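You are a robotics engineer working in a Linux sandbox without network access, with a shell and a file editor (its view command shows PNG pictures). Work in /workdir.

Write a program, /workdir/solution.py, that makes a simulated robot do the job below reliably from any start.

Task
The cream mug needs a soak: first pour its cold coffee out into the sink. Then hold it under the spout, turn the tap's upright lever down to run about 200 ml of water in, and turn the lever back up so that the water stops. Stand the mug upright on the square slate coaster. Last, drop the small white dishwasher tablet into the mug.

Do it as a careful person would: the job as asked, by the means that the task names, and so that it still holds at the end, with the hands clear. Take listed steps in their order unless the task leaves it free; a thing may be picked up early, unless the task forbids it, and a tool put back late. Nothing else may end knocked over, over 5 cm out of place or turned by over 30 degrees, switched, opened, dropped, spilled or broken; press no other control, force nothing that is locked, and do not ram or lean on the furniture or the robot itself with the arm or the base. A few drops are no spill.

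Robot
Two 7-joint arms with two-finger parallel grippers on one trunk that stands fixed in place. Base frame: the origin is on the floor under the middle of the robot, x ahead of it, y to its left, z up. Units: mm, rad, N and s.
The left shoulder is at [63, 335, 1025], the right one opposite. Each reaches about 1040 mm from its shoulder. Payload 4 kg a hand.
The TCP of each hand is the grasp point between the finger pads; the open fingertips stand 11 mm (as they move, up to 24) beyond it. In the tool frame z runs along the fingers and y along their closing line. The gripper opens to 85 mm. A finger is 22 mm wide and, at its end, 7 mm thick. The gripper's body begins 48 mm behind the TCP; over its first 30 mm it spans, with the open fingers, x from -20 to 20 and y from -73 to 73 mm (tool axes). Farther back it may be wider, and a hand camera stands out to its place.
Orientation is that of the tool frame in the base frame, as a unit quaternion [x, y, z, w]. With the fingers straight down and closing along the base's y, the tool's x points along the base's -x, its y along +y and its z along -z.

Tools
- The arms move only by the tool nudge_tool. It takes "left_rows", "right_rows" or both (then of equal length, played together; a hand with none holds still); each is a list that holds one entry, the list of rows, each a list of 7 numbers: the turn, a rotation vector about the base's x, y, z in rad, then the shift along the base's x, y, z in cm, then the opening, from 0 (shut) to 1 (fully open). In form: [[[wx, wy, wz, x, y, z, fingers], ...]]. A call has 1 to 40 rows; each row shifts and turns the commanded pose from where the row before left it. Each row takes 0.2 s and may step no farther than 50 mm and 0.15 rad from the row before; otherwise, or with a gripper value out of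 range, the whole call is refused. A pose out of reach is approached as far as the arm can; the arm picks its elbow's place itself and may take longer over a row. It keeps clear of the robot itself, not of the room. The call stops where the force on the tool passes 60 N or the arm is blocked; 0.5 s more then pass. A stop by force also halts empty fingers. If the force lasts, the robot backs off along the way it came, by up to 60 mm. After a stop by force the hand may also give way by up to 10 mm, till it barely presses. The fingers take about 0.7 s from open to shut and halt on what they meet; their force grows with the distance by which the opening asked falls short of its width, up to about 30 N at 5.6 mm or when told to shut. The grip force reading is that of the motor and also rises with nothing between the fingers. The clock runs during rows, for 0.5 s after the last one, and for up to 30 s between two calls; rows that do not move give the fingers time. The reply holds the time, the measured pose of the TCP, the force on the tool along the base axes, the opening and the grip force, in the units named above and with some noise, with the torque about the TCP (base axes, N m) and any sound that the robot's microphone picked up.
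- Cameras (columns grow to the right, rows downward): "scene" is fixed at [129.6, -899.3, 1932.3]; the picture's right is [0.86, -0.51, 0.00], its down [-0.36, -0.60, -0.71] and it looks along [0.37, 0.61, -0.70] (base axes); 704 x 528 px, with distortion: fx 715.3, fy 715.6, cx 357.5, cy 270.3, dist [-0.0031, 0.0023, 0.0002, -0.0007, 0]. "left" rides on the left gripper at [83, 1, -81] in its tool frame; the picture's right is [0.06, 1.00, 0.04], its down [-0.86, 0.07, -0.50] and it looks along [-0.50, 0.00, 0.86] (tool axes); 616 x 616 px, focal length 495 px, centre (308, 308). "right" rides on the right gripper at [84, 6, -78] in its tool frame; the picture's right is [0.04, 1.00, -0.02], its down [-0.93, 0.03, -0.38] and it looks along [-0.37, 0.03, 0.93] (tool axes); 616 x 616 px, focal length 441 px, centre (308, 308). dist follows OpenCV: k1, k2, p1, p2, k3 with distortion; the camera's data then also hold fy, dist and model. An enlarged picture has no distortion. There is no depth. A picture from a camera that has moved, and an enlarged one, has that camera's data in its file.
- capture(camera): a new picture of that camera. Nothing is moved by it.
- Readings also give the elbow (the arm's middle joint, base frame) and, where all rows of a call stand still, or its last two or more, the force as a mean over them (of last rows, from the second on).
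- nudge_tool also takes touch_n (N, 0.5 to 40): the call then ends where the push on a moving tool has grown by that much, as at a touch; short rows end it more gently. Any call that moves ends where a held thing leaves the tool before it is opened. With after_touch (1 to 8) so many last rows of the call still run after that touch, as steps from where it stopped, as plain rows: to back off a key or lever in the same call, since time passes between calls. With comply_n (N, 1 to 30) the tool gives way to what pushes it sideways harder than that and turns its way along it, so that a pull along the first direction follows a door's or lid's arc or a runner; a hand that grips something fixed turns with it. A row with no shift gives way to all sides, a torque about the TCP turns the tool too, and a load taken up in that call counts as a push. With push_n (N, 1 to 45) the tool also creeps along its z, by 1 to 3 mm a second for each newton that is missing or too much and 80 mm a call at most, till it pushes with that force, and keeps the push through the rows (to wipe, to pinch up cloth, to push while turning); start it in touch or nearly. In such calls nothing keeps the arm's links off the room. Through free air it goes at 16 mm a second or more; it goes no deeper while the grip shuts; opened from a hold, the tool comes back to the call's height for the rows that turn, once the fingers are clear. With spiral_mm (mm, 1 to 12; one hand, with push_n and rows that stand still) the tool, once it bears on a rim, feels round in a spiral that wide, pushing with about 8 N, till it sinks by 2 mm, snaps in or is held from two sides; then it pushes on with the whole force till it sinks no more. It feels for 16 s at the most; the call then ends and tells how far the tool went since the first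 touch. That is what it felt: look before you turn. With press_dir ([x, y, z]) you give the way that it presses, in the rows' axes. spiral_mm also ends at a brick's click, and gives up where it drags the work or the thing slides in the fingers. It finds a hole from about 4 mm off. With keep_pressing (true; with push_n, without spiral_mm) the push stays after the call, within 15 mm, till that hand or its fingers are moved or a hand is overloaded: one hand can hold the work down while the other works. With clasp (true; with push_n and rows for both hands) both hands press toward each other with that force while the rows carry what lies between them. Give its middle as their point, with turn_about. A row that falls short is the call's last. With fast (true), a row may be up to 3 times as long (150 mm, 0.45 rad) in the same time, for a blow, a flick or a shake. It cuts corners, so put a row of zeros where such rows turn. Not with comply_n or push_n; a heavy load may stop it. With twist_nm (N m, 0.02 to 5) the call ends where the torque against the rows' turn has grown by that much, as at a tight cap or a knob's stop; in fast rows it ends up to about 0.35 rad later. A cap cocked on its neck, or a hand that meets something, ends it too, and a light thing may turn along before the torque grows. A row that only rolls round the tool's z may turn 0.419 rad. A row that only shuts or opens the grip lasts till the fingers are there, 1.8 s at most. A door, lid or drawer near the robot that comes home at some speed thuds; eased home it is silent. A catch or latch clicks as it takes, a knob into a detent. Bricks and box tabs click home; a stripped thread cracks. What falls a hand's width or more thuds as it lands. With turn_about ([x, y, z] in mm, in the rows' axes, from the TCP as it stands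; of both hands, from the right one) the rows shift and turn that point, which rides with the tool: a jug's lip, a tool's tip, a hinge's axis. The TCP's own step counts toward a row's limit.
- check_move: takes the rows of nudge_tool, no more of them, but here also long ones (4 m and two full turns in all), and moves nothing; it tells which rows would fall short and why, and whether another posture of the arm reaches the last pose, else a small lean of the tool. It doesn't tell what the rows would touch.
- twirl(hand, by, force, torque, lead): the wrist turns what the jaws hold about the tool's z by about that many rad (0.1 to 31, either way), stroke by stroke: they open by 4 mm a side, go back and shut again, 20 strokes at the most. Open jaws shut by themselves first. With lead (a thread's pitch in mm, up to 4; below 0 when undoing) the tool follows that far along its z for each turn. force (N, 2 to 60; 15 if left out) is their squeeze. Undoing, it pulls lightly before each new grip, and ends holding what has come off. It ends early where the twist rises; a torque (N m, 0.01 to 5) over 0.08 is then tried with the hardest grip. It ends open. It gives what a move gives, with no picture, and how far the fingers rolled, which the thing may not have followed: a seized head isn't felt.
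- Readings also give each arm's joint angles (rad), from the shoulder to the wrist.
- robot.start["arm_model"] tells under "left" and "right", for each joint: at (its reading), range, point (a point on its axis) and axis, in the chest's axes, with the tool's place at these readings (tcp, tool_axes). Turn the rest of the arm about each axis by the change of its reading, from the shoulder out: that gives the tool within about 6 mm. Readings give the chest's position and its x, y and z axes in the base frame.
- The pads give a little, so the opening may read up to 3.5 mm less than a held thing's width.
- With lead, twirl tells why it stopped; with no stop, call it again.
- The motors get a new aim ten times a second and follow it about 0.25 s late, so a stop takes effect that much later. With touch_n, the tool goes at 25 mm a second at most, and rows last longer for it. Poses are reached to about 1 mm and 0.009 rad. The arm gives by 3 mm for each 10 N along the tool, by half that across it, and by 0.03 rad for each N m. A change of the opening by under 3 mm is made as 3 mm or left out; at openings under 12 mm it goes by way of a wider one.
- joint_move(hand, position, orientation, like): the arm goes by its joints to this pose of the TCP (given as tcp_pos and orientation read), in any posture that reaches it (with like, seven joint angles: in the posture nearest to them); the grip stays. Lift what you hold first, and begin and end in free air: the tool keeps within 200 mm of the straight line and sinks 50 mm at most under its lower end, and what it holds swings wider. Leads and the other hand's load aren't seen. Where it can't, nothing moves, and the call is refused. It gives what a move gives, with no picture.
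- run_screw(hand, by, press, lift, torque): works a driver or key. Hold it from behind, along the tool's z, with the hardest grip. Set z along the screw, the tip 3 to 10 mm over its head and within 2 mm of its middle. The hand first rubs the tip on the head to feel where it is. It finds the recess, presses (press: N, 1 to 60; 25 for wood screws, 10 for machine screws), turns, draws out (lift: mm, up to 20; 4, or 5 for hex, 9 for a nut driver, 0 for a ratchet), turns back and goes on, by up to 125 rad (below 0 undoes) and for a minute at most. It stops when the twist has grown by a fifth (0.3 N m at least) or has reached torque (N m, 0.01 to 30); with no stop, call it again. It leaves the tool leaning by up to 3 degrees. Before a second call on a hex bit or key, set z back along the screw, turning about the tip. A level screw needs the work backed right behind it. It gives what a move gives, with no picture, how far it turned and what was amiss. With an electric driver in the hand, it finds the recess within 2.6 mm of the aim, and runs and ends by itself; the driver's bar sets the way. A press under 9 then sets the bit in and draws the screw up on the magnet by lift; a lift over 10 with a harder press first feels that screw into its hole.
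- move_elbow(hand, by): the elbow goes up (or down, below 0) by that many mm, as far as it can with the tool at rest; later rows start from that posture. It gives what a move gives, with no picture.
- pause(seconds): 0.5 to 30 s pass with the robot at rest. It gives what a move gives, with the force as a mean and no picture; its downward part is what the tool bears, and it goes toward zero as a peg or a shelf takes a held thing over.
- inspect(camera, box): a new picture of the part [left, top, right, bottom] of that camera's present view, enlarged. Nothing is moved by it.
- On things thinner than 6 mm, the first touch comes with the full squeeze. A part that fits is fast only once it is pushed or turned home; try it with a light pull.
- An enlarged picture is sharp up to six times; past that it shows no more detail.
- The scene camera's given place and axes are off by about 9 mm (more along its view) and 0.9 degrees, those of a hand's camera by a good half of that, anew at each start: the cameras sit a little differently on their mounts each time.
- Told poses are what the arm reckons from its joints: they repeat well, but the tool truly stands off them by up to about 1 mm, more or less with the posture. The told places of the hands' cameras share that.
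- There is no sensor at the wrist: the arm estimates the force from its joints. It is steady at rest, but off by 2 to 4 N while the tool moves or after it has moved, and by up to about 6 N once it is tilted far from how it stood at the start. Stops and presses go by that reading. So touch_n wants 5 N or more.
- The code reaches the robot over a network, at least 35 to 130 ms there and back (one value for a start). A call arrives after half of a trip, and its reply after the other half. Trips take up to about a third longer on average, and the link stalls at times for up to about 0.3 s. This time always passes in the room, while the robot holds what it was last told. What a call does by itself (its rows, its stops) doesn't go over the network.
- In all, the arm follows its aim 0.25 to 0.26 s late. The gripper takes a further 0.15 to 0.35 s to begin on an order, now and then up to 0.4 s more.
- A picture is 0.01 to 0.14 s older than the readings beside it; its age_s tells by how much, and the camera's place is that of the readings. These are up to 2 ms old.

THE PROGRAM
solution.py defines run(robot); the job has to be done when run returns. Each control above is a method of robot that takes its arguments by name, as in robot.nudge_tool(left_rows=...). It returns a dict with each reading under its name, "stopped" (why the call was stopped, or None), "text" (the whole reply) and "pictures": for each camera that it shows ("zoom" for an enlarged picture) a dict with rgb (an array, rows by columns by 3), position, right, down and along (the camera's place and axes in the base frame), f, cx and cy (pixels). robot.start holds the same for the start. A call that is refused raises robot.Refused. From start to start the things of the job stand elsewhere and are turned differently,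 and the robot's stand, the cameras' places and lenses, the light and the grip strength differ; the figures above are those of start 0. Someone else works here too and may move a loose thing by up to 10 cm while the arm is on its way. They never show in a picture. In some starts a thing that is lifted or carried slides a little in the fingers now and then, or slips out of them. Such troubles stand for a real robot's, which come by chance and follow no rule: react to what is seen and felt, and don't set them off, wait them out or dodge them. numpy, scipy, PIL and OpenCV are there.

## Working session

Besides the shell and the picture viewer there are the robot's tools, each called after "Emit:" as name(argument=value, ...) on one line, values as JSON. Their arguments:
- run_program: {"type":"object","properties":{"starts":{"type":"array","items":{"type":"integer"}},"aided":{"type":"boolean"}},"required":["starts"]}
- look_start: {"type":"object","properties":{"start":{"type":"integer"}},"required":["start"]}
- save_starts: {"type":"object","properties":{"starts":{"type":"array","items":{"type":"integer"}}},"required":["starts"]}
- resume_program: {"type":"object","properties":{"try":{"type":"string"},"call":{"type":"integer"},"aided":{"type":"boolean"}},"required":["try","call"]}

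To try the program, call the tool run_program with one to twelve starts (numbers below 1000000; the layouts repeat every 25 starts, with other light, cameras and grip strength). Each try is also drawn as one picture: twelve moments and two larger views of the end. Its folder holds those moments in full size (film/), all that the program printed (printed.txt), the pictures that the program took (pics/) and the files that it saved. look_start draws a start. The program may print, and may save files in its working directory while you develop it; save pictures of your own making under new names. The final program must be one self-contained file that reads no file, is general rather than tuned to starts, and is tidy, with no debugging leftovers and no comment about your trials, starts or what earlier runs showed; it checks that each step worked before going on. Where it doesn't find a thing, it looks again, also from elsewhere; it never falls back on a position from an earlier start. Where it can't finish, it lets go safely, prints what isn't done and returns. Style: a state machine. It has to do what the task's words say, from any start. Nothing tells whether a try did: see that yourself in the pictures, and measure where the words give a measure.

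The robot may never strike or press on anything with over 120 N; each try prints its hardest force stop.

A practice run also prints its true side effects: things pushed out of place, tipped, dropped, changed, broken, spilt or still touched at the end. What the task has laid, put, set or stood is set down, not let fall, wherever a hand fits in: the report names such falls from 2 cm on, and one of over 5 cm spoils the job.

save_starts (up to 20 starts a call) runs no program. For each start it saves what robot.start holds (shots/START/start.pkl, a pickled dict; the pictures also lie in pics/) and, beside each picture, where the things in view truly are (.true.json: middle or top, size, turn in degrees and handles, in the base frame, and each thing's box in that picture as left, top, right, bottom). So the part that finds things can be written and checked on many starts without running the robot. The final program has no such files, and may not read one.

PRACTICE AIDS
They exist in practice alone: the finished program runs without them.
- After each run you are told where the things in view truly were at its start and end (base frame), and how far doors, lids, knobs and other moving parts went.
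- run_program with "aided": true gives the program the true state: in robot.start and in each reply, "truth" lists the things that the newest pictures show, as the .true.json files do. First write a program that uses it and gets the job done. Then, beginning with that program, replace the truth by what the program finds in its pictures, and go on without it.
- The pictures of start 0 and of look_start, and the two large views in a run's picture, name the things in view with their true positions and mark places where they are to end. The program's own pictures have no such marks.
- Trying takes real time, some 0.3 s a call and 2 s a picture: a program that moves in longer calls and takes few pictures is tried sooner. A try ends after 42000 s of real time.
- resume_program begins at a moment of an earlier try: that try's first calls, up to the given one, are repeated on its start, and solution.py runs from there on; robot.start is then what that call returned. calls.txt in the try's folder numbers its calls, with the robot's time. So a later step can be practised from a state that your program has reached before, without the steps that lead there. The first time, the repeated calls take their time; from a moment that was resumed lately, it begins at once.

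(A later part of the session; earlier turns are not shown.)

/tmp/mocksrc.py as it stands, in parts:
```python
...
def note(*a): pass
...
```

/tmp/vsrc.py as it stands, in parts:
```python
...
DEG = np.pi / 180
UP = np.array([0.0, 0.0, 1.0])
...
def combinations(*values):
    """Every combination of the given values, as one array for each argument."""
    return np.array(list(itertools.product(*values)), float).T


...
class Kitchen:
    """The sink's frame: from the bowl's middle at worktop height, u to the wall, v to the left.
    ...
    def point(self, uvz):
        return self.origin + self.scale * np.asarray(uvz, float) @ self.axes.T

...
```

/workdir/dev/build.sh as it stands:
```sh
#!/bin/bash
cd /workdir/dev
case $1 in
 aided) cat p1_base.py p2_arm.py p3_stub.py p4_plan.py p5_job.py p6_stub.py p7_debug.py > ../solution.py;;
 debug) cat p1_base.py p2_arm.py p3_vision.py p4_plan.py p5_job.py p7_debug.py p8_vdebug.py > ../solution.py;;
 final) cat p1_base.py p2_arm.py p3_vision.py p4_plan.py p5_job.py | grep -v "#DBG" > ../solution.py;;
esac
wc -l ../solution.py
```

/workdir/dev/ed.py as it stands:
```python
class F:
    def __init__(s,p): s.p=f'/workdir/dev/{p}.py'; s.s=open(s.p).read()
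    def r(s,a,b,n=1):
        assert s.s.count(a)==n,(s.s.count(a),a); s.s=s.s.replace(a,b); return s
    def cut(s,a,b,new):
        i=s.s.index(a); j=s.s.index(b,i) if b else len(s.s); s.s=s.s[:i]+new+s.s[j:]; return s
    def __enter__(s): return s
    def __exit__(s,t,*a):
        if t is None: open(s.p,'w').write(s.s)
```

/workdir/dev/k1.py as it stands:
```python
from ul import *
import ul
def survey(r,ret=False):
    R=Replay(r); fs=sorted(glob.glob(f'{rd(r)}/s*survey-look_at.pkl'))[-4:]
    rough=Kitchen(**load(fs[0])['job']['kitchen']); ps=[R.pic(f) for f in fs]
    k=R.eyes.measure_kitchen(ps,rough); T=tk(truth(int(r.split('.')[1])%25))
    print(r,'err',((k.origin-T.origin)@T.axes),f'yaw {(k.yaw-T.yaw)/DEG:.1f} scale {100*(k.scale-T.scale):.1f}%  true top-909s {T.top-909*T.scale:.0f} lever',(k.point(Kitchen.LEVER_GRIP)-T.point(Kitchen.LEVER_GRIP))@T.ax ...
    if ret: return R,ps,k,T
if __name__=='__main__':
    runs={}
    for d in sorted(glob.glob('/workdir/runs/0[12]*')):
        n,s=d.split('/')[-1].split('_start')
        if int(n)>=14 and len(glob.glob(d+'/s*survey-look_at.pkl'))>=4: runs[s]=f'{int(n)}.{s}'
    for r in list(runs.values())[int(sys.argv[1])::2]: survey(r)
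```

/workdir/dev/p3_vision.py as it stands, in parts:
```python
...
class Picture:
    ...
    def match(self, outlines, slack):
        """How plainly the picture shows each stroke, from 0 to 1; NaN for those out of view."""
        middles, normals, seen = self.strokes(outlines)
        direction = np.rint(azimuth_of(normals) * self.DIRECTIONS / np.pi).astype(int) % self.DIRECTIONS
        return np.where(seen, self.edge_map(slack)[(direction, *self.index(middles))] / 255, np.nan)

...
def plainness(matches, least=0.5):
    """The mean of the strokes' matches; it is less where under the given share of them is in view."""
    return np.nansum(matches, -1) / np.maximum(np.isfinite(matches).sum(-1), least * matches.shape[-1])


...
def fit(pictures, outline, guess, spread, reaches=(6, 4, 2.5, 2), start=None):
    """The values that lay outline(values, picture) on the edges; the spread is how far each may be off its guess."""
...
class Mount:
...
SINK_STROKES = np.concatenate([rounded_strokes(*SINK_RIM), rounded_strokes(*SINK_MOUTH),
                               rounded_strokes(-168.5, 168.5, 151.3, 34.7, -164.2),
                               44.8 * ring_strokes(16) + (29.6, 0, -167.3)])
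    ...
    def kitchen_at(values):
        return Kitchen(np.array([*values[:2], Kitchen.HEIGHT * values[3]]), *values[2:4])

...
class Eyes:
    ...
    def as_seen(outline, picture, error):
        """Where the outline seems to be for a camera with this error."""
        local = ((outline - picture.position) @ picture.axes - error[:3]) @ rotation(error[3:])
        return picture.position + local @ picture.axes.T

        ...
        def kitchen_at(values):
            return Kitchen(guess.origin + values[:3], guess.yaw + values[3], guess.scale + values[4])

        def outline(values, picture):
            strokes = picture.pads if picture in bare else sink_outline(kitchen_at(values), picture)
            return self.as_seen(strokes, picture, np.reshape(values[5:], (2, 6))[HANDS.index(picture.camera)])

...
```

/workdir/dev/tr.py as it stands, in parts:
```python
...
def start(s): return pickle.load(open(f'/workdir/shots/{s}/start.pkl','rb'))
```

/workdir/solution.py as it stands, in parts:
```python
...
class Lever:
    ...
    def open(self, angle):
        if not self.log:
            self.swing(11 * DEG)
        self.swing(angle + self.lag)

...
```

```bash
cd /workdir/dev && sed -n 1,470p p5_job.py
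```

```text
# ------------------------------------------------------------------------------------- the tap

WATER_ML, WATER_LEAST, WATER_MOST = 200.0, 182.0, 232.0


class Lever:
    """The tap's lever in a hand's grip. Logs its angle over time, since the flow goes with the angle."""
    ROW_S, DELAY_S, STEP = 0.2, 0.25, 5 * DEG

    def __init__(self, arm, kitchen, viewpoint, view, earlier):
        """`earlier` is the grip before this one, if that may have left the tap open."""
        self.arm, self.kitchen, self.viewpoint = arm, kitchen, viewpoint
        self.upright_view = earlier.upright_view if earlier else view
        self.drag, self.regrips = (earlier.drag, earlier.regrips + 1) if earlier else (0.0, 0)
        self.idle_force = arm.reading("wrist_force")
        self.grip = self.aimed = arm.pose
        self.aim, self.lag = 0.0, 3 * DEG
        self.log, self.is_held = [], False

    def seize(self, angle):
        """Shuts the fingers on the rod, which leans by this angle, and gives way to any side load."""
        width = self.arm.set_opening(0)
        across = self.arm.axes[:, 1]
        load = (self.arm.reading("wrist_force") - self.idle_force) @ across
        if abs(load) > 6:
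            self.arm.send([np.append(np.zeros(3), 0.015 * load * across)] + [np.zeros(6)])
        self.aimed = self.arm.pose
        self.grip = self.aimed - (lever_pose(self.kitchen, self.aimed, angle, 0.0) - self.aimed)
        self.grip[5], self.aim = 0.0, angle
        self.is_held = 6 < width < 19

    @property
    def angle(self):
        """The lean that has the rod midway between the pads, wherever it has slid along them."""
        angles = np.arange(-5, 45, 0.05) * DEG
        spoke = self.kitchen.point(Kitchen.LEVER_GRIP) - self.kitchen.point(Kitchen.LEVER_PIVOT)
        shifts = Rotation.from_rotvec(np.outer(angles, -self.kitchen.axes[:, 1])).apply(spoke) - spoke
        return angles[np.argmin(np.abs((self.grip[:3] + shifts - self.arm.tcp) @ self.arm.axes[:, 1]))]

    @property
    def force(self):
        return abs((self.arm.reading("wrist_force") - self.idle_force) @ self.kitchen.axes[:, 0])

    def hand_pose(self, aim, angle):
        """The arm is soft across its reach. Aiming off that way puts the load on a pad's face, not on its friction."""
        bearing = self.arm.bearing(self.grip)
        most = np.interp(wrap(self.grip[3] - bearing) / DEG, (27, 55), (22, 0))
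        push = np.clip((angle - aim) / (4 * DEG), -1, 1)
        return moved(lever_pose(self.kitchen, self.grip, aim, angle), push * most * heading(bearing - np.pi / 2))

    def swing(self, aim):
        """Carries the aim round the pivot; the arm gives under the load, so the lever lags behind."""
        before = self.angle
        aims = np.linspace(self.aim, aim, int(np.ceil(abs(aim - self.aim) / self.STEP + 1e-6)) + 1)

        def angles():
            return np.maximum(np.clip(before, aims - self.lag, aims + self.lag), 0)

        poses = np.array([self.hand_pose(*pair) for pair in zip(aims, angles())])[1:]
        stopped = self.arm.follow([poses], aim=self.aimed)
        if stopped:
            self.aim, self.aimed = self.angle, self.arm.pose
            raise Setback(f"the lever hand stopped: {stopped}")
        self.aim, self.aimed = aim, poses[-1]
        if aim > before + 2 * DEG:
            self.lag, self.drag = np.clip(aim - self.angle, 0, 10 * DEG), self.force
        times = self.arm.link.clock - 0.5 + self.DELAY_S - self.ROW_S * np.arange(len(aims))[::-1]
        self.log += list(zip(times, angles()))

    def swept(self, until):
        """The lever's angle summed over time, in rad s."""
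        times, angles = np.array(self.log + [(max(until, self.log[-1][0]), self.log[-1][1])]).T
        return np.sum(np.diff(times) * (angles[1:] + angles[:-1]) / 2)

    def closing_sweep(self):
        """What a closing that begins now will add to that sum."""
        speed = self.STEP / self.ROW_S
        return self.angle * (0.1 + self.DELAY_S + (self.aim - self.angle + self.lag + self.angle / 2) / speed)

    def open(self, angle):
        if not self.log:
            self.swing(11 * DEG)
        self.swing(angle + self.lag)

    def press_home(self):
        """Pushes the lever on in ever smaller steps, until it is upright or stalls at its stop."""
        upright = -DEG * (2.5 if self.regrips else 1)   # the pads give, and a lever gripped leaning is less well known
        for _ in range(14):
            before, spare = self.angle, 56 - norm(self.arm.reading("wrist_force"))
            if before < upright or (spare < 4 and before < DEG):
                return
            step = min(0.8 * max(before, 0) + np.clip(spare / 12, 0.4, 2) * DEG, 3 * DEG)
            self.swing(self.aim - step)
            is_pressed = self.force > max(self.drag + 20, 34) or self.angle - self.aim > self.lag + 8 * DEG
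            if self.angle < DEG and before - self.angle < 0.1 * step and is_pressed:
                return

    def ease(self):
        """Takes most of the push off the upright lever. A part stays, so that nothing draws it back."""
        eased = moved(self.aimed, 0.6 * (self.arm.tcp - self.aimed[:3]) * (1, 1, 0))
        self.arm.follow([np.array([(self.aimed + eased) / 2, eased])], aim=self.aimed)
        self.aim, self.aimed, ahead = self.angle, eased, heading(self.grip[3])
        self.grip = moved(self.grip, (self.arm.tcp - self.grip[:3]) @ ahead * ahead)

    def shut(self):
        """Turns the lever up against its stop."""
        for _ in range(2):
            with suppress(Setback):     # a stop by force may back the hand off, and the lever with it
                self.swing(min(self.aim, 2 * DEG - self.lag))
                self.press_home()
                return self.ease()
            self.lag = 0.0

    def let_go(self):
        self.arm.set_opening(LEVER_OPENING)
        self.is_held = False
        self.arm.run(self.arm.straight([self.viewpoint], (18.0, 0.1)), aim=self.aimed)


# ------------------------------------------------------------------------------------- the job

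@dataclass
class Hold:
    """The mug in a hand: the plan's grip, and where the mug was last seen in the tool frame."""
    arm: Arm
    grip: int
    turn: int
    planned_pitch: float
    handle: float       # its azimuth from the hand's
    rim: np.ndarray
    axis: np.ndarray
    doubts: int = 0     # how often setting it down was broken off
    setbacks: int = 0

    @property
    def pitch(self):
        """The hand's pitch that has the mug upright."""
        return np.arctan2(-self.axis[2], self.axis[0])

    def corrected(self, pose):
        """The pose that has the mug where the planned pose would have had it."""
        rim = pose[:3] + rim_offset(pose[3], self.planned_pitch)
        pose = make_pose(rim, pose[3], self.pitch)
        return moved(pose, -tool_axes(pose) @ self.rim)

    @property
    def is_poor(self):
        rim = tool_axes(make_pose(np.zeros(3), 0.0, self.pitch)) @ self.rim
        return rim[2] < 12 or rim[0] > 15 or abs(self.pitch - self.planned_pitch) > 14 * DEG


class State(Enum):
    SURVEY = auto()
    PICK_MUG = auto()
    CARRY_MUG = auto()
    POUR = auto()
    FILL = auto()
    FILL_STANDING = auto()
    SET_DOWN = auto()
    CHECK_MUG = auto()
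    PICK_TABLET = auto()
    DROP_TABLET = auto()
    RECOVER = auto()
    DONE = auto()


class Job:
    """Each state is a method of that name, which does its step, checks it and returns the next state."""
    MOST_STEPS, MOST_SETBACKS = 90, 12
    # Sets of stations to look at the worktop from: u, v, distance, pitch, and azimuth from u, in degrees.
    SEARCHES = (((-10, -360, 480, 40, 15), (-170, -340, 450, 55, 0), (-80, -560, 480, 45, -30)),
                ((90, -400, 400, 35, -20), (-150, -560, 400, 55, 20), (-110, -300, 400, 45, -45)),
                ((0, 0, 420, 45, 0), (-100, 380, 480, 45, 0)))

    def __init__(self, robot):
        self.link = Link(robot)
        self.arms = {hand: Arm(self.link, hand) for hand in HANDS}
        self.eyes = Eyes(self.link, self.arms)
        self.kitchen = self.mug = self.coaster = self.tablet = None
        self.clutter = []
        self.surveyed, self.setbacks = False, 0
        self.is_cramped = False             # no way was found lately, so paths may pass closer to things
        self.parked = set()
        self.plan = self.hold = self.lever = None
        self.shunned = []                   # grips with which the arm got nowhere
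        self.tablet_hold = None             # the arm, and the tablet's middle in its tool frame
        self.contents, self.water = Contents.SLOPS, 0.0
        self.flow = 100.0                   # ml/s for each rad of the lever, until it is measured
        self.tap_hand = None                # the hand that opened the tap, until it is seen shut
        self.has_fallen = False             # the mug slipped out, and has not been set down since
        self.on_coaster = self.tablet_dropped = self.tablet_in = False

    def run(self):
        state = State.SURVEY
        try:
            for _ in range(self.MOST_STEPS):
                if state is State.DONE or self.setbacks > self.MOST_SETBACKS:
                    break
                print(f"{self.link.clock:6.1f} s  {state.name}")
                try:
                    state = getattr(self, state.name.lower())()
                except Setback as setback:
                    print(f"          {setback}")
                    state, self.setbacks = State.RECOVER, self.setbacks + setback.weight
                    self.is_cramped = isinstance(setback, NoWay)
        finally:
            self.finish()

    # Moving about

    def other(self, arm):
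        return self.arms[HANDS[1 - HANDS.index(arm.name)]]

    def obstacles(self, arm=None, without=()):
        loose = [self.mug if self.hold is None else None,
                 None if self.tablet_hold or self.tablet_dropped else self.tablet]
        posts = [post for thing in loose if thing and not any(thing is x for x in without) for post in thing.posts()]
        return Obstacles(self.kitchen, self.clutter + posts, arm and self.other(arm).present_balls(),
                         Obstacles.margin / (2 if self.is_cramped else 1))

    def park_pose(self, arm):
        bearing = arm.side * np.clip(arm.side * self.kitchen.yaw + 50 * DEG, 25 * DEG, 90 * DEG)
        place = arm.shoulder + 400 * heading(bearing)
        return make_pose((place[0], place[1], self.kitchen.top + 330), bearing, 80 * DEG)

    def park(self, arm):
        if arm.name in self.parked:
            return
        pose, bearing = self.park_pose(arm), arm.bearing(arm.tcp)
        # Failing that pose, any other will do that is high and near the shoulder: there the joints may swing freely.
        goals = [pose] + [make_pose(np.append((arm.shoulder + radius * heading(bearing))[:2], pose[2]), arm.pose[3], pitch)
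                          for radius in (430, 520, 600) for pitch in (arm.pose[4], 50 * DEG, 25 * DEG)]
        paths = (arm.route(goal, self.obstacles(arm), thorough=thorough) for goal in goals for thorough in (False, True))
        path = next((path for path in paths if path is not None), None)
        if path is None:
            arm.raise_elbow(10)
            raise NoWay(f"no clear way back for the {arm.name} arm")
        arm.run(path)
        if not arm.unwind(pose):
            self.straighten(arm, arm.tcp)
            arm.unwind(pose)
        self.parked.add(arm.name)

    def holds_mug(self, arm):
        return self.hold is not None and self.hold.arm is arm

    def straighten(self, arm, toward):
        """Unwinds the joints where the hand is in line with the forearm, so that a held mug stays upright."""
        pitch, most_tilt = (self.hold.pitch, 16 * DEG) if self.holds_mug(arm) else (10 * DEG, np.pi)
        for bearing, lean in itertools.product((arm.bearing(toward), self.park_pose(arm)[3]), (0.25, -0.3)):
            pose = arm.straight_wrist_pose(bearing, pitch, lean)
            if self.obstacles(arm).gap(arm.planned_balls(pose, load=arm.load)) > 50:
                path = arm.route(pose, self.obstacles(arm), pace=Arm.SMOOTH, thorough=True)
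                if path is not None:
                    self.parked.discard(arm.name)
                    arm.run(path)
                    arm.raise_elbow(8)
                    arm.unwind(pose, most_tilt)
                    return
        if arm.reading("elbow")[2] > self.kitchen.top + 260:        # a lower elbow may free a joint from its stop
            arm.move_elbow(arm.elbow_room(-70))

    def prepare(self, arm, goal, attempt):
        """Readies the arm for a way to the goal; later attempts begin from other, unwound postures."""
        if attempt == 1 and not self.holds_mug(arm):
            self.park(arm)
        elif attempt:
            self.straighten(arm, arm.tcp if attempt == 1 else goal)
        arm.raise_elbow(10 if attempt else 70)

    def travel(self, options, aim, alone=True):
        """Takes the first of the options (arm, goal, poses to follow it, tag) with a clear way; returns its tag."""
        options = list(options)
        for attempt in range(3):
            prepared = set()
            for rank, (arm, goal, then, tag) in enumerate(options if attempt else options[:4]):
                if arm not in prepared:
                    prepared.add(arm)
                    if alone:
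                        self.park(self.other(arm))
                    self.prepare(arm, goal, attempt)
                pace, reserve = Arm.SMOOTH if arm.grip == 0 else Arm.BRISK, 0.2 if attempt else 0.5
                path = arm.route(goal, self.obstacles(arm), then, pace, False, reserve)
                if path is None and rank % 5 == 0:
                    path = arm.route(goal, self.obstacles(arm), then, pace, True, reserve)
                if path is not None:
                    self.parked.discard(arm.name)
                    self.is_cramped = False
                    arm.run(path)
                    arm.raise_elbow(70)
                    if not then or arm.can_go_on([], then, self.obstacles(arm)):
                        return tag
        raise NoWay(f"found no clear way {aim}")

    def look_at(self, target, distance, pitch, azimuth=None, hands=HANDS, opening=FULL_OPENING):
        """A picture of the target by the camera of whichever free hand gets the better view."""
        options = [(cost + 0.3 * (hand in self.parked), self.arms[hand], pose) for hand in hands
                   for cost, pose in views(self.arms[hand], self.eyes.mounts[hand], target, distance, pitch,
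                                           self.obstacles(), azimuth)]
        options.sort(key=lambda option: option[0])
        arm = self.travel(((arm, pose, (), arm) for _, arm, pose in options), "to a viewpoint")
        arm.open_to(opening)
        return self.eyes.snap(arm.name)

    def scan(self, stations):
        """Pictures of the worktop from as many of these stations as can be reached."""
        pictures = []
        for u, v, distance, pitch, turn in stations:
            with suppress(NoWay):
                target, azimuth = self.kitchen.point((u, v, 0)), self.kitchen.yaw + turn * DEG
                pictures.append(self.look_at(target, distance, pitch * DEG, azimuth))
        return pictures

    def see(self, find, pictures, near=None):
        """Finds a thing close to its last place, else anywhere in these pictures; or None."""
        bodies = post_bodies([(top, 0.8 * radius) for top, radius in self.clutter], self.kitchen)
        if find is not find_mug and self.mug and not self.hold:
            bodies += mug_bodies(self.mug)
        pictures = [picture.without(bodies) for picture in pictures]
        return (near and find(pictures, self.kitchen, near)) or find(pictures, self.kitchen)

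    def locate(self, find, name, pictures=(), near=None):
        """As see(), but failing that it looks all over the worktop, from other places each time."""
        thing = self.see(find, pictures or [self.eyes.snap("scene")], near)
        for stations in self.SEARCHES:
            thing = thing or self.see(find, self.scan(stations) + [self.eyes.snap("scene")])
        if not thing:
            raise Lost(f"the {name} is not to be seen")
        return thing

    def grounded(self, mug):
        """The mug at the very level of what it stands on."""
        if mug is None or mug.foot[2] < self.kitchen.top - 50:
            return mug
        on_coaster = self.coaster and norm((mug.foot - self.coaster.top)[:2]) < self.coaster.size[0] / 2
        return replace(mug, foot=np.append(mug.foot[:2], self.coaster.top[2] if on_coaster else self.kitchen.top))

    def see_mug(self, *cameras):
        return self.grounded(self.see(find_mug, [self.eyes.snap(camera) for camera in cameras], self.mug))

    def notice_moves(self, *cameras):
        """Looks whether the coaster or the tablet is somewhere else by now."""
        pictures, before = [self.eyes.snap(camera) for camera in cameras], (self.coaster, self.tablet)

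        def newest(find, known):
            seen = self.see(find, pictures, known)
            return seen if seen and (not known or norm(seen.top - known.top) > 14) else known

        self.coaster = newest(find_coaster, self.coaster)
        if not self.tablet_dropped:
            self.tablet = newest(find_tablet, self.tablet)
        return self.coaster is not before[0] or self.tablet is not before[1]

    def hover_pose(self, arm, near):
        """Where to stop for a look on the way to the pose near a thing."""
        inward = -heading(arm.bearing(near))
        poses = np.array([moved(near, 50 * np.cos(near[4]) * UP, back=80), moved(near, 70 * UP + 60 * inward),
                          moved(near, 70 * UP), moved(near, 30 * UP + 40 * inward), near])
        return poses[np.argmin(np.minimum(arm.strain(poses, self.obstacles()), [9, 9, 9, 9, 5]) + np.arange(5) / 4)]

    def withdraw(self, arm):
        """Draws the open hand back from between things."""
        near = moved(arm.pose, back=STAND_OFF)
        for pose in (near, moved(near, -40 * heading(arm.bearing(near))), moved(arm.pose, 40 * UP)):
            poses = np.vstack([arm.pose, *arm.straight([pose], Arm.SMOOTH)])
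            gaps = arm.gaps(poses, Obstacles(self.kitchen, self.clutter), arm.high_elbow(poses)[0])
            if gaps.min() > min(gaps[0] - 2, 1) and arm.rehearse(poses) is not None:
                return arm.go(pose, pace=(18.0, 0.1))

    # States

    def spot_sink(self):
        """The kitchen, roughly. If no camera shows it, the hands go up and aside for the next try."""
        for camera in ("scene", *HANDS):
            kitchen = find_sink(self.eyes.snap(camera))
            if kitchen:
                return kitchen
        for arm in self.arms.values():
            bearing = arm.side * (45 - 30 * (self.setbacks % 3)) * DEG
            arm.unwind(make_pose(arm.shoulder + 380 * heading(bearing) + 240 * UP, bearing, 55 * DEG))
        raise Setback("the sink is not to be seen")

    def survey(self):
        self.kitchen = rough = self.spot_sink()
        # Until the worktop has been looked at, the arms keep above anything that may stand on it.
        self.clutter = [(rough.point((0, v, 225)), 280.0) for v in (-800, -520, 520, 800)]
        for arm in self.arms.values():
            if arm.unwind(self.park_pose(arm)):
                self.parked.add(arm.name)
        overview, pictures = self.eyes.snap("scene"), []
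        for arm, (turn, opening) in itertools.product(self.arms.values(), ((40, 25.0), (5, FULL_OPENING))):
            azimuth = rough.yaw - arm.side * (turn + 12 * (self.setbacks % 3)) * DEG
            pictures.append(self.look_at(rough.point((10, 0, 0)), 560, 30 * DEG, azimuth, [arm.name], opening))
        kitchen = self.eyes.measure_kitchen(pictures, rough)
        if not kitchen:
            self.park(arm)
            raise Setback("the hand cameras don't confirm the sink")
        self.kitchen = kitchen
        self.eyes.align_scene(overview, rough, kitchen)
        pictures = self.scan(self.SEARCHES[0]) + [overview]
        self.mug = find_mug(pictures, kitchen)
        self.clutter = find_clutter([p.without(mug_bodies(self.mug) if self.mug else []) for p in pictures], kitchen)
        self.surveyed = True
        self.tablet = self.see(find_tablet, pictures)
        self.coaster = self.see(find_coaster, pictures)
        return State.PICK_MUG

    def pick_mug(self):
        for arm in self.arms.values():      # parking unwinds the joints, which is hard to do with the mug in hand
            self.park(arm)
        self.mug = self.grounded(self.mug or self.locate(find_mug, "mug"))
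        self.coaster = self.coaster or self.locate(find_coaster, "coaster")
        self.plan = MugPlan(self.arms, self.mug, self.coaster, self.obstacles(without=[self.mug]))

        def options():
            for grip, turn, azimuth in self.plan.picks(self.contents, self.shunned):
                hand, pitch = self.plan.grips[grip]
                pose = mug_grip(self.mug, self.mug.foot, azimuth, pitch)
                near = moved(pose, back=STAND_OFF)
                yield (self.arms[hand], self.hover_pose(self.arms[hand], near), (near, pose, moved(pose, LIFT * UP)),
                       (self.arms[hand], grip, turn, azimuth, pitch))

        arm, grip, turn, azimuth, pitch = self.travel(options(), "to the mug")
        arm.open_to(FULL_OPENING)
        planned, hover = self.mug, arm.pose
        for close in (False, True):
            self.mug = self.see_mug(arm.name)
            if not self.mug or norm((self.mug.foot - planned.foot)[:2]) > 14 \
                    or abs(wrap(self.mug.handle - planned.handle)) > 12 * DEG:
                print("          the mug is not as it was seen before")
                if close:
                    arm.go(hover)
                return State.PICK_MUG
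            pose = mug_grip(self.mug, self.mug.foot, azimuth, pitch)
            arm.go(moved(pose, back=52 if close else STAND_OFF))
        if arm.feel(pose, 10):
            raise Setback("the hand met something on its way round the mug")
        width = arm.set_opening(0)
        if abs(width - 2 * self.mug.radius) > 5:
            arm.set_opening(FULL_OPENING)
            raise Setback(f"the fingers shut to {width:.0f} mm, which is not the mug's width")
        rim = (self.mug.rim - arm.tcp) @ arm.axes * (1, 0, 1)
        self.hold = Hold(arm, grip, turn, pitch, self.mug.handle - azimuth, rim, UP @ arm.axes)
        arm.load = mug_load(self.mug, self.contents, pitch, self.hold.handle)
        self.on_coaster = False
        self.watch_hold()
        lifted = moved(pose, LIFT * UP)
        if arm.overload(lifted, arm.load.mass) > 0:
            arm.brace(self.kitchen.top + 150)
        seated = self.hold.rim
        arm.go(moved(pose, 14 * UP), pace=(5.0, 0.05))
        self.watch_hold()
        if norm(self.hold.rim - seated) < 6:
            arm.go(lifted, pace=Arm.SLOW)
            self.watch_hold()
        if norm(self.hold.rim - seated) > 6:
            print("          the mug slid in the fingers")
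            self.lower_mug(self.mug.foot[2], self.mug.handle, 10)
            return State.PICK_MUG
        if arm.overload(lifted, arm.load.mass) > 0:
            arm.go(arm.drawn_in(lifted, arm.load.mass), pace=Arm.SLOW)
        return State.CARRY_MUG

    def has_mug(self):
        return self.hold.arm.grip == 0 and self.hold.arm.opening > 2 * self.mug.radius - 12

    def watch_hold(self):
        """Sees how the mug sits in the fingers now, and what is in it."""
        if not self.has_mug():
            raise Setback("the mug has left the fingers")
```

```bash
cd /workdir/dev && cp p3_vision.py /tmp/p3_before.py && python3 - <<'EOF'
from ed import F
with F('p3_vision') as f:
    f.r('''            return Kitchen(guess.origin + values[:3], guess.yaw + values[3], guess.scale + values[4])
''','''            origin = guess.origin + values[:3] + Kitchen.HEIGHT * values[4] * UP
            return Kitchen(origin, guess.yaw + values[3], guess.scale + values[4])
''')
    f.r('''        tries = combinations(*[np.arange(-56, 57, 8)] * 2, np.arange(-36, 37, 12), (-DEG, DEG), (-0.02, 0, 0.02)).T
        tries[:, 4] += tries[:, 2] / Kitchen.HEIGHT
        outlines = np.array([kitchen_at(values).point(SINK_STROKES[:136:2]) for values in tries])
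        scores = sum(plainness(p.match(self.as_seen(outlines, p, errors[p.camera]), 4)) for p in pictures)
        values = fit(pictures + bare, outline, np.zeros(17), (40, 40, 40, 0.05, 0.05, *self.HAND_SPREAD * 2),
                     (8, 5, 3, 2.5, 2, 2), np.concatenate([tries[np.argmax(scores)], *errors.values()]))
''','''        def start(growth):
            tries = combinations(*[np.arange(-56, 57, 8)] * 2, (-7, 7), (-DEG, DEG), [growth]).T
            outlines = np.array([kitchen_at(values).point(SINK_STROKES[:136:2]) for values in tries])
            scores = sum(plainness(p.match(self.as_seen(outlines, p, errors[p.camera]), 4)) for p in pictures)
            return np.concatenate([tries[np.argmax(scores)], *errors.values()])

        fits = [fit(pictures + bare, outline, np.zeros(17), (40, 40, 5, 0.05, 0.05, *self.HAND_SPREAD * 2),
                    (8, 5, 3, 2.5, 2, 2), start(growth)) for growth in np.linspace(-0.06, 0.06, 9)]
        note('fits', [(round(100 * v[4], 1), round(v[2]), round(float(sum(plainness(p.match(outline(v, p), 1), 0.3) for p in pictures + bare)), 2)) for v in fits]) #DBG
        values = max(fits, key=lambda values: sum(plainness(p.match(outline(values, p), 1), 0.3) for p in pictures + bare))
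''')
EOF
./build.sh debug; cat ul.py | head -40; (time python3 -c "
from k1 import *
survey('24.126'); survey('23.124')") 2>&1 | tail -20
```

```text
2561 ../solution.py
"""lab for unaided debug runs"""
from vl import *
_R={}
def U(r,n=None):
    f=r if n is None else glob.glob(f'{rd(r)}/s{int(n):02d}_*.pkl')[0]
    r=f.split('/')[-2].replace('_start','.').lstrip('0')
    if r not in _R: _R[r]=Replay(r)
    R=_R[r]; d=load(f); R.eyes.errors=d['errors']
    for h,a in R.arms.items(): a.load=Load(d['loads'][h],0)
    p=R.pic(f); j=d['job']; p.arms=R.arms; p.tag=r+':'+p.file.split('_')[0][1:]
    p.k=j['kitchen'] and Kitchen(**j['kitchen']); p.mug=j['mug'] and Mug(**j['mug']); p.coaster=j['coaster'] and Block(**j['coaster']); p.tablet=j['tablet'] and Block(**j['tablet'])
    if d['hold'] and d['name']!='scene': p.held=(p.mug.scale,p.t+p.R@d['hold'][0],p.R@d['hold'][1],p.R[:,1])
    return p
def ufiles(pat,runs='0[1-9][0-9]_*'):
    return [f for f in sorted(glob.glob(f'/workdir/runs/{runs}/s[0-9]*{pat}.pkl')) if int(f.split('/')[-2][:3])>=14]
def show(ims,cols=3,scale=1.0): mont(ims,cols,'/workdir/dev/m.png',scale)
24.126 err [-5.2  0.1 -4.4] yaw 0.6 scale -0.0%  true top-909s 7 lever [-4.5  2.6 -4.4] mrad [-4.8  4.8 -3.9] [1.9 8.1 3.9]
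23.124 err [-0.6 -0.8 -2.9] yaw 0.1 scale 0.4%  true top-909s 2 lever [ 0.5 -0.4 -2.3] mrad [-2.6 -4.1 -3.2] [1.5 2.8 3.5]

real	0m10.626s
user	0m10.485s
sys	0m0.389s
```

```bash
cd /workdir/dev && (python3 k1.py 0 > /tmp/k0.txt 2>&1 & python3 k1.py 1 > /tmp/k1.txt 2>&1; wait); cat /tmp/k0.txt /tmp/k1.txt | cut -c1-105
```

```text
14.0 err [-2.9  0.9  1.4] yaw -0.4 scale -0.3%  true top-909s -3 lever [-4.2 -0.6  0.9] mrad [-7.9  3.4  
14.5 err [-1.8  0.1  0.1] yaw 0.1 scale -0.2%  true top-909s -6 lever [-2.2  0.6 -0.3] mrad [  1.8  -2.6 
15.102 err [-0.4 -0.9 -2.3] yaw 0.3 scale 0.5%  true top-909s 9 lever [ 1.1  0.2 -1.6] mrad [-5.7  5.1 -1
15.104 err [-0.8  0.9  1.3] yaw 0.4 scale -0.0%  true top-909s -6 lever [-0.4  2.6  1.3] mrad [-2.   0.5 
15.107 err [-1.8  0.6  0.9] yaw 0.5 scale -0.2%  true top-909s -6 lever [-1.8  2.9  0.6] mrad [-5.  -4.5 
20.109 err [ 0.4  0.8 -1.4] yaw 0.1 scale 0.2%  true top-909s -3 lever [ 0.9  0.9 -1.2] mrad [ 0.9 -0.3  
20.111 err [-1.5  0.4  0.5] yaw 0.0 scale -0.1%  true top-909s -7 lever [-1.7  0.6  0.3] mrad [3.3 5.5 6.
15.114 err [-0.9 -0.1 -0.9] yaw -0.5 scale 0.3%  true top-909s 2 lever [-0.8 -2.5 -0.5] mrad [-0.  -2.4  
23.116 err [-2.  -0.5  0.4] yaw 0.4 scale 0.0%  true top-909s -9 lever [-1.6  1.1  0.4] mrad [ 11.9 -15.2
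22.118 err [-1.7  2.3 -0.6] yaw 0.6 scale -0.1%  true top-909s -2 lever [-1.3  4.9 -0.8] mrad [ 1.   1.  
22.120 err [-0.8 -0.3 -0.7] yaw 0.5 scale 0.2%  true top-909s 1 lever [ 0.3  1.7 -0.4] mrad [-2.  -4.4  3
23.113 err [-0.4  0.8 -3.1] yaw 0.2 scale 0.7%  true top-909s 9 lever [ 1.3  1.  -2.2] mrad [-2.9 -3.   1
24.122 err [-3.9 -0.  -1.5] yaw -0.4 scale -0.2%  true top-909s 4 lever [-4.7 -1.3 -1.8] mrad [ 1.9 -6.5 
23.124 err [-0.6 -0.8 -2.9] yaw 0.1 scale 0.4%  true top-909s 2 lever [ 0.5 -0.4 -2.3] mrad [-2.6 -4.1 -3
24.126 err [-5.2  0.1 -4.4] yaw 0.6 scale -0.0%  true top-909s 7 lever [-4.5  2.6 -4.4] mrad [-4.8  4.8 -
24.128 err [-2.  -0.1 -1.7] yaw 0.5 scale 0.2%  true top-909s 1 lever [-1.   1.7 -1.4] mrad [9.1 1.9 0.7]
14.13 err [-1.2  2.3 -1.8] yaw 0.1 scale 0.4%  true top-909s 9 lever [-0.3  2.4 -1.3] mrad [-8.6 11.5 -6.
20.101 err [-1.5 -0.8 -2.5] yaw 0.5 scale 0.4%  true top-909s 7 lever [-0.1  0.8 -1.9] mrad [-2.4 -0.5 -9
15.103 err [-0.   0.6 -1.2] yaw 0.3 scale 0.3%  true top-909s 1 lever [ 1.1  1.7 -0.7] mrad [2.8 1.3 1.4]
15.106 err [-1.4  1.2  0.6] yaw -0.3 scale -0.1%  true top-909s -7 lever [-2.1  0.   0.4] mrad [-3.6  4.3
20.108 err [-1.4 -0.   1.5] yaw -0.5 scale -0.2%  true top-909s -0 lever [-2.3 -1.8  1.3] mrad [-7.7 -6.3
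20.110 err [-1.  -0.8  1.2] yaw 0.6 scale -0.2%  true top-909s -4 lever [-0.8  2.   0.9] mrad [-9.2  2.4 
20.112 err [-2.3  0.8 -0.4] yaw -0.2 scale 0.0%  true top-909s -1 lever [-2.5 -0.2 -0.4] mrad [  1.9   5.
24.115 err [-0.8 -0.6 -1.8] yaw -0.5 scale 0.3%  true top-909s 8 lever [-0.8 -2.7 -1.4] mrad [-3.3  0.1 -
22.117 err [-1.6 -0.3  0.3] yaw 0.5 scale 0.1%  true top-909s -2 lever [-0.9  1.6  0.4] mrad [-5.2 -7.7  
22.119 err [-1.4  0.6 -1.2] yaw -0.1 scale 0.1%  true top-909s 5 lever [-1.2  0.  -0.9] mrad [-9.1 -2.7 -
23.105 err [-1.6 -1.1 -0.6] yaw -0.1 scale -0.1%  true top-909s -6 lever [-1.9 -1.4 -0.7] mrad [ 0.1 -0.3
23.121 err [-4.1  0.4 -0.7] yaw -0.5 scale -0.2%  true top-909s 0 lever [-5.2 -1.5 -1.1] mrad [ 3.9 -1.4 
23.123 err [-0.8  1.2 -2.4] yaw 0.1 scale 0.4%  true top-909s 9 lever [ 0.3  1.4 -1.7] mrad [0.3 1.9 7.6]
24.125 err [-3.6  1.   0.9] yaw -0.3 scale -0.3%  true top-909s -3 lever [-4.7 -0.1  0.4] mrad [-1.9 -1. 
24.127 err [-0.1 -0.4 -1.7] yaw 0.4 scale 0.4%  true top-909s 9 lever [ 1.2  0.8 -1.1] mrad [-3.5  5.9 -5
```

```bash
cd /workdir/dev && ./build.sh debug && tail -30 ../solution.py && python3 -c "
import ast;ast.parse(open('/workdir/solution.py').read())"
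```

```text
2561 ../solution.py
_es=Lever.ease
def _ease(s):
    _es(s); print(f'            swing t {s.arm.link.clock} ease aim 0 angle {s.angle/DEG:.1f} F {(s.arm.reading("wrist_force")-s.idle_force)@s.kitchen.axes} w {s.arm.opening}')
Lever.ease=_ease

import pickle, inspect as _inspect, builtins as _b
_log=open('log.txt','w')
def note(*a): _b.print('               .',*a,file=_log,flush=True)
_short=[]
def print(*a):
    t=' '.join(map(str,a)); _b.print(t,file=_log,flush=True)
    if not t.startswith(' '*12): _short.append(t.split(' s  ')[-1].strip())
_sn=Eyes.snap; _n=[0]
def _snap(s,name):
    p=_sn(s,name); tag=[f.function for f in _inspect.stack()[1:8] if f.function[0] not in '<_']
    tag='-'.join(tag[:tag.index('run')][::-1]) if 'run' in tag else 'x'; _n[0]+=1
    note('snap',_n[0],name,tag); J=_J[0]
    def plain(x): return x and dict(vars(x))
    pickle.dump({'name':name,'pic':s.link.readings['pictures'][name],'state':{k:v for k,v in s.link.readings.items() if k not in('pictures','arm_model','text')},
       'errors':s.errors,'job':{k:plain(getattr(J,k)) for k in ('kitchen','mug','coaster','tablet')},'clutter':J.clutter,'hold':J.hold and (J.hold.rim,J.hold.axis),
       'loads':{h:a.load.balls for h,a in s.arms.items()}},open(f's{_n[0]:02d}_{name}_{tag}.pkl','wb'))
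    return p
Eyes.snap=_snap
_J=[]
def run(robot):
    pickle.dump(dict(robot.start),open('start.pkl','wb')); _J.append(Job(robot)); J=_J[0]
    try: J.run()
    finally:
        _b.print(f'{J.link.clock:.0f}s', '; '.join(_short)[-1100:])
        if J.kitchen: note('kitchen',J.kitchen.origin,J.kitchen.yaw/DEG,J.kitchen.scale)
```

Emit:
run_program(starts=[129,130,131,132,133,134])

```text
start 129: the program ran to its end; ended at 476 s after 196 calls; force stops 0; side effects: none; picture: runs/025_start129/film.png
truly, at the start (base frame, mm): mug middle [656.0, -414.0, 928.0], turned 78.0 degrees; sink bowl middle [771.0, 90.0, 727.0], turned -88.0 degrees; slate coaster middle [861.0, -225.0, 885.0], turned 139.0 degrees; dishwasher tablet middle [731.0, -413.0, 889.0], turned -106.0 degrees
truly, at the end (base frame, mm): mug middle [878.0, -222.0, 934.0], turned 14.0 degrees; sink bowl middle [771.0, 90.0, 727.0], turned -88.0 degrees; slate coaster middle [861.0, -225.0, 885.0], turned 139.0 degrees; dishwasher tablet middle [859.0, -229.0, 902.0], turned -72.0 degrees; dishwasher tablet tray middle [562.0, -692.0, 891.0], turned -86.0 degrees
truly, parts that move: tap spout turns from 0 (shut) to 60 (open) degrees: 0 at the start, 0 to 0 on the way, -0 at the end; kettle switch turns from 0 (shut) to 14 (open) degrees: -0 at the start, -0 to -0 on the way, -0 at the end; toaster cancel button slides from 0 (shut) to 2 (open) mm: -0 at the start, -0 to -0 on the way, -0 at the end; tap lever turns from 0 (shut) to 40 (open) degrees: 0 at the start, 0 to 15.4 on the way, 0 at the end; soap pump slides from 0 (shut) to 14 (open) mm: -0 at the start, -0 to -0 on the way, -0 at the end
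476s SURVEY; PICK_MUG; the mug slid in the fingers; PICK_MUG; CARRY_MUG; POUR; CARRY_MUG; SET_DOWN; PICK_MUG; the mug is not as it was seen before; PICK_MUG; CARRY_MUG; FILL; the mug holds 0 ml; the mug holds 202 ml; CARRY_MUG; SET_DOWN; PICK_MUG; CARRY_MUG; SET_DOWN; CHECK_MUG; PICK_TABLET; DROP_TABLET; CHECK_MUG; The job is done.

start 130: the program ran to its end; ended at 375 s after 169 calls; force stops 0; side effects: none; picture: runs/025_start130/film.png
truly, at the start (base frame, mm): mug middle [743.0, 28.0, 966.0], turned 18.0 degrees; sink bowl middle [572.0, 485.0, 758.0], turned -50.0 degrees; slate coaster middle [775.0, 284.0, 921.0], turned 32.0 degrees; dishwasher tablet middle [892.0, -166.0, 926.0], turned -141.0 degrees; tap spout middle [693.0, 587.0, 1195.0], turned to 0.0 degrees (shut 0.0, open 60.0)
truly, at the end (base frame, mm): mug middle [791.0, 291.0, 973.0], turned 26.0 degrees; sink bowl middle [572.0, 485.0, 758.0], turned -50.0 degrees; slate coaster middle [775.0, 284.0, 921.0], turned 32.0 degrees; soap pump middle [377.0, 881.0, 1104.0], slid to -0.0 (shut 0.0, open 14.0)
truly, parts that move: tap spout turns from 0 (shut) to 60 (open) degrees: 0 at the start, 0 to 0 on the way, 0 at the end; soap pump slides from 0 (shut) to 14 (open) mm: -0 at the start, -0 to -0 on the way, -0 at the end; kettle lid turns from 0 (shut) to 82 (open) degrees: -0 at the start, -0 to -0 on the way, -0 at the end; tap lever turns from 0 (shut) to 40 (open) degrees: 0 at the start, 0 to 14.2 on the way, 0 at the end; kettle switch turns from 0 (shut) to 14 (open) degrees: 0 at the start, 0 to 0 on the way, 0 at the end; toaster cancel button slides from 0 (shut) to 2 (open) mm: -0 at the start, -0 to -0 on the way, -0 at the end
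375s SURVEY; PICK_MUG; CARRY_MUG; POUR; CARRY_MUG; SET_DOWN; FILL_STANDING; the hands can't reach spout and lever at once, so the mug stands under the spout; the mug holds 131 ml; FILL_STANDING; the hands can't reach spout and lever at once, so the mug stands under the spout; the mug holds 194 ml; PICK_MUG; CARRY_MUG; SET_DOWN; CHECK_MUG; PICK_TABLET; DROP_TABLET; CHECK_MUG; The job is done.

start 131: the program ran to its end; ended at 353 s after 162 calls; force stops 0; side effects: none; picture: runs/025_start131/film.png
truly, at the start (base frame, mm): mug middle [682.0, 82.0, 966.0], turned -161.0 degrees; sink bowl middle [554.0, 558.0, 757.0], turned -47.0 degrees; slate coaster middle [827.0, 285.0, 920.0], turned -61.0 degrees; dishwasher tablet middle [831.0, 65.0, 926.0], turned 96.0 degrees
truly, at the end (base frame, mm): mug middle [811.0, 280.0, 972.0], turned -161.0 degrees; sink bowl middle [554.0, 558.0, 757.0], turned -47.0 degrees; slate coaster middle [827.0, 285.0, 920.0], turned -61.0 degrees; soap pump middle [341.0, 946.0, 1104.0], slid to -0.0 (shut 0.0, open 14.0)
truly, parts that move: soap pump slides from 0 (shut) to 14 (open) mm: -0 at the start, -0 to -0 on the way, -0 at the end; tap spout turns from 0 (shut) to 60 (open) degrees: 0 at the start, 0 to 0 on the way, 0 at the end; dishwasher program dial turns from 0 (shut) to 240 (open) degrees: 0 at the start, 0 to 0 on the way, 0 at the end; tap lever turns from 0 (shut) to 40 (open) degrees: 0 at the start, 0 to 15.2 on the way, 0 at the end; toaster cancel button slides from 0 (shut) to 2 (open) mm: -0 at the start, -0 to -0 on the way, -0 at the end; toaster browning dial turns from 0 (shut) to 250 (open) degrees: 100 at the start, 100 to 100 on the way, 100 at the end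; kettle switch turns from 0 (shut) to 14 (open) degrees: -0 at the start, -0 to -0 on the way, -0 at the end
353s SURVEY; PICK_MUG; CARRY_MUG; POUR; CARRY_MUG; SET_DOWN; FILL_STANDING; the hands can't reach spout and lever at once, so the mug stands under the spout; the mug holds 141 ml; FILL_STANDING; the hands can't reach spout and lever at once, so the mug stands under the spout; the mug holds 186 ml; PICK_MUG; CARRY_MUG; SET_DOWN; CHECK_MUG; PICK_TABLET; DROP_TABLET; CHECK_MUG; The job is done.

start 132: the program ran to its end; ended at 443 s after 200 calls; force stops 0; side effects: none; picture: runs/025_start132/film.png
truly, at the start (base frame, mm): mug middle [956.0, -59.0, 978.0], turned -84.0 degrees; sink bowl middle [610.0, 468.0, 767.0], turned -43.0 degrees; slate coaster middle [876.0, 304.0, 933.0], turned -128.0 degrees; dishwasher tablet middle [774.0, 216.0, 938.0], turned -165.0 degrees
truly, at the end (base frame, mm): mug middle [893.0, 301.0, 984.0], turned -13.0 degrees; sink bowl middle [610.0, 468.0, 767.0], turned -43.0 degrees; slate coaster middle [876.0, 304.0, 933.0], turned -128.0 degrees; soap pump middle [328.0, 821.0, 1118.0], slid to -0.0 (shut 0.0, open 14.0); soap bottle middle [345.0, 828.0, 1013.0], turned -68.0 degrees; saucepan lid middle [-90.0, 1054.0, 1048.0], turned -43.0 degrees; saucepan middle [-27.0, 995.0, 980.0], turned -43.0 degrees
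truly, parts that move: soap pump slides from 0 (shut) to 14 (open) mm: -0 at the start, -0 to -0 on the way, -0 at the end; tap spout turns from 0 (shut) to 60 (open) degrees: 0 at the start, 0 to 0 on the way, -0 at the end; dishwasher program dial turns from 0 (shut) to 240 (open) degrees: 0 at the start, 0 to 0 on the way, 0 at the end; dishwasher power button slides from 0 (shut) to 2 (open) mm: -0 at the start, -0 to -0 on the way, -0 at the end; toaster cancel button slides from 0 (shut) to 2 (open) mm: -0 at the start, -0 to -0 on the way, -0 at the end; kettle switch turns from 0 (shut) to 14 (open) degrees: -0 at the start, -0 to -0 on the way, -0 at the end; tap lever turns from 0 (shut) to 40 (open) degrees: 0 at the start, 0 to 14 on the way, -0 at the end
442s SURVEY; PICK_MUG; CARRY_MUG; POUR; CARRY_MUG; SET_DOWN; PICK_MUG; CARRY_MUG; SET_DOWN; FILL_STANDING; the hands can't reach spout and lever at once, so the mug stands under the spout; the mug holds 158 ml; FILL_STANDING; the hands can't reach spout and lever at once, so the mug stands under the spout; the mug holds 188 ml; PICK_MUG; CARRY_MUG; SET_DOWN; CHECK_MUG; PICK_TABLET; DROP_TABLET; CHECK_MUG; The job is done.

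start 133: the program ran to its end; ended at 416 s after 179 calls; force stops 0; side effects: none; picture: runs/025_start133/film.png
truly, at the start (base frame, mm): mug middle [639.0, -170.0, 942.0], turned 151.0 degrees; sink bowl middle [762.0, 104.0, 740.0], turned -83.0 degrees; slate coaster middle [682.0, -430.0, 898.0], turned 98.0 degrees; dishwasher tablet middle [590.0, -310.0, 903.0], turned 135.0 degrees
truly, at the end (base frame, mm): mug middle [666.0, -423.0, 948.0], turned 154.0 degrees; sink bowl middle [762.0, 104.0, 740.0], turned -83.0 degrees; slate coaster middle [681.0, -431.0, 898.0], turned 98.0 degrees; dishwasher tablet middle [682.0, -421.0, 916.0], turned 93.0 degrees; dishwasher tablet tray middle [626.0, -698.0, 905.0], turned -73.0 degrees
truly, parts that move: tap spout turns from 0 (shut) to 60 (open) degrees: 0 at the start, 0 to 0 on the way, 0 at the end; tap lever turns from 0 (shut) to 40 (open) degrees: 0 at the start, 0 to 13.3 on the way, 0.1 at the end; kettle lid turns from 0 (shut) to 82 (open) degrees: -0 at the start, -0 to -0 on the way, -0 at the end
416s SURVEY; PICK_MUG; the fingers shut to 83 mm, which is not the mug's width; RECOVER; PICK_MUG; the fingers shut to 82 mm, which is not the mug's width; RECOVER; PICK_MUG; the fingers shut to 83 mm, which is not the mug's width; RECOVER; PICK_MUG; CARRY_MUG; POUR; CARRY_MUG; FILL; the mug holds 0 ml; the mug holds 191 ml; CARRY_MUG; SET_DOWN; PICK_MUG; CARRY_MUG; SET_DOWN; CHECK_MUG; PICK_TABLET; DROP_TABLET; CHECK_MUG; The job is done.

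start 134: the program ran to its end; ended at 345 s after 158 calls; force stops 0; side effects: none; picture: runs/025_start134/film.png
truly, at the start (base frame, mm): mug middle [682.0, 22.0, 972.0], turned -33.0 degrees; sink bowl middle [555.0, 571.0, 763.0], turned -47.0 degrees; slate coaster middle [775.0, 186.0, 927.0], turned -166.0 degrees; dishwasher tablet middle [885.0, -60.0, 932.0], turned -163.0 degrees
truly, at the end (base frame, mm): mug middle [794.0, 191.0, 978.0], turned 11.0 degrees; sink bowl middle [555.0, 571.0, 763.0], turned -47.0 degrees; slate coaster middle [775.0, 186.0, 927.0], turned -166.0 degrees; soap pump middle [340.0, 959.0, 1110.0], slid to -0.0 (shut 0.0, open 14.0)
truly, parts that move: soap pump slides from 0 (shut) to 14 (open) mm: -0 at the start, -0 to -0 on the way, -0 at the end; tap spout turns from 0 (shut) to 60 (open) degrees: 0 at the start, 0 to 0 on the way, -0 at the end; dishwasher power button slides from 0 (shut) to 2 (open) mm: -0 at the start, -0 to -0 on the way, -0 at the end; dishwasher program dial turns from 0 (shut) to 240 (open) degrees: 0 at the start, 0 to 0 on the way, 0 at the end; kettle switch turns from 0 (shut) to 14 (open) degrees: -0 at the start, -0 to -0 on the way, -0 at the end; tap lever turns from 0 (shut) to 40 (open) degrees: 0 at the start, 0 to 14.5 on the way, 0 at the end
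345s SURVEY; PICK_MUG; CARRY_MUG; POUR; CARRY_MUG; SET_DOWN; FILL_STANDING; the hands can't reach spout and lever at once, so the mug stands under the spout; the mug holds 134 ml; FILL_STANDING; the hands can't reach spout and lever at once, so the mug stands under the spout; the mug holds 197 ml; PICK_MUG; CARRY_MUG; SET_DOWN; CHECK_MUG; PICK_TABLET; DROP_TABLET; CHECK_MUG; The job is done.
```

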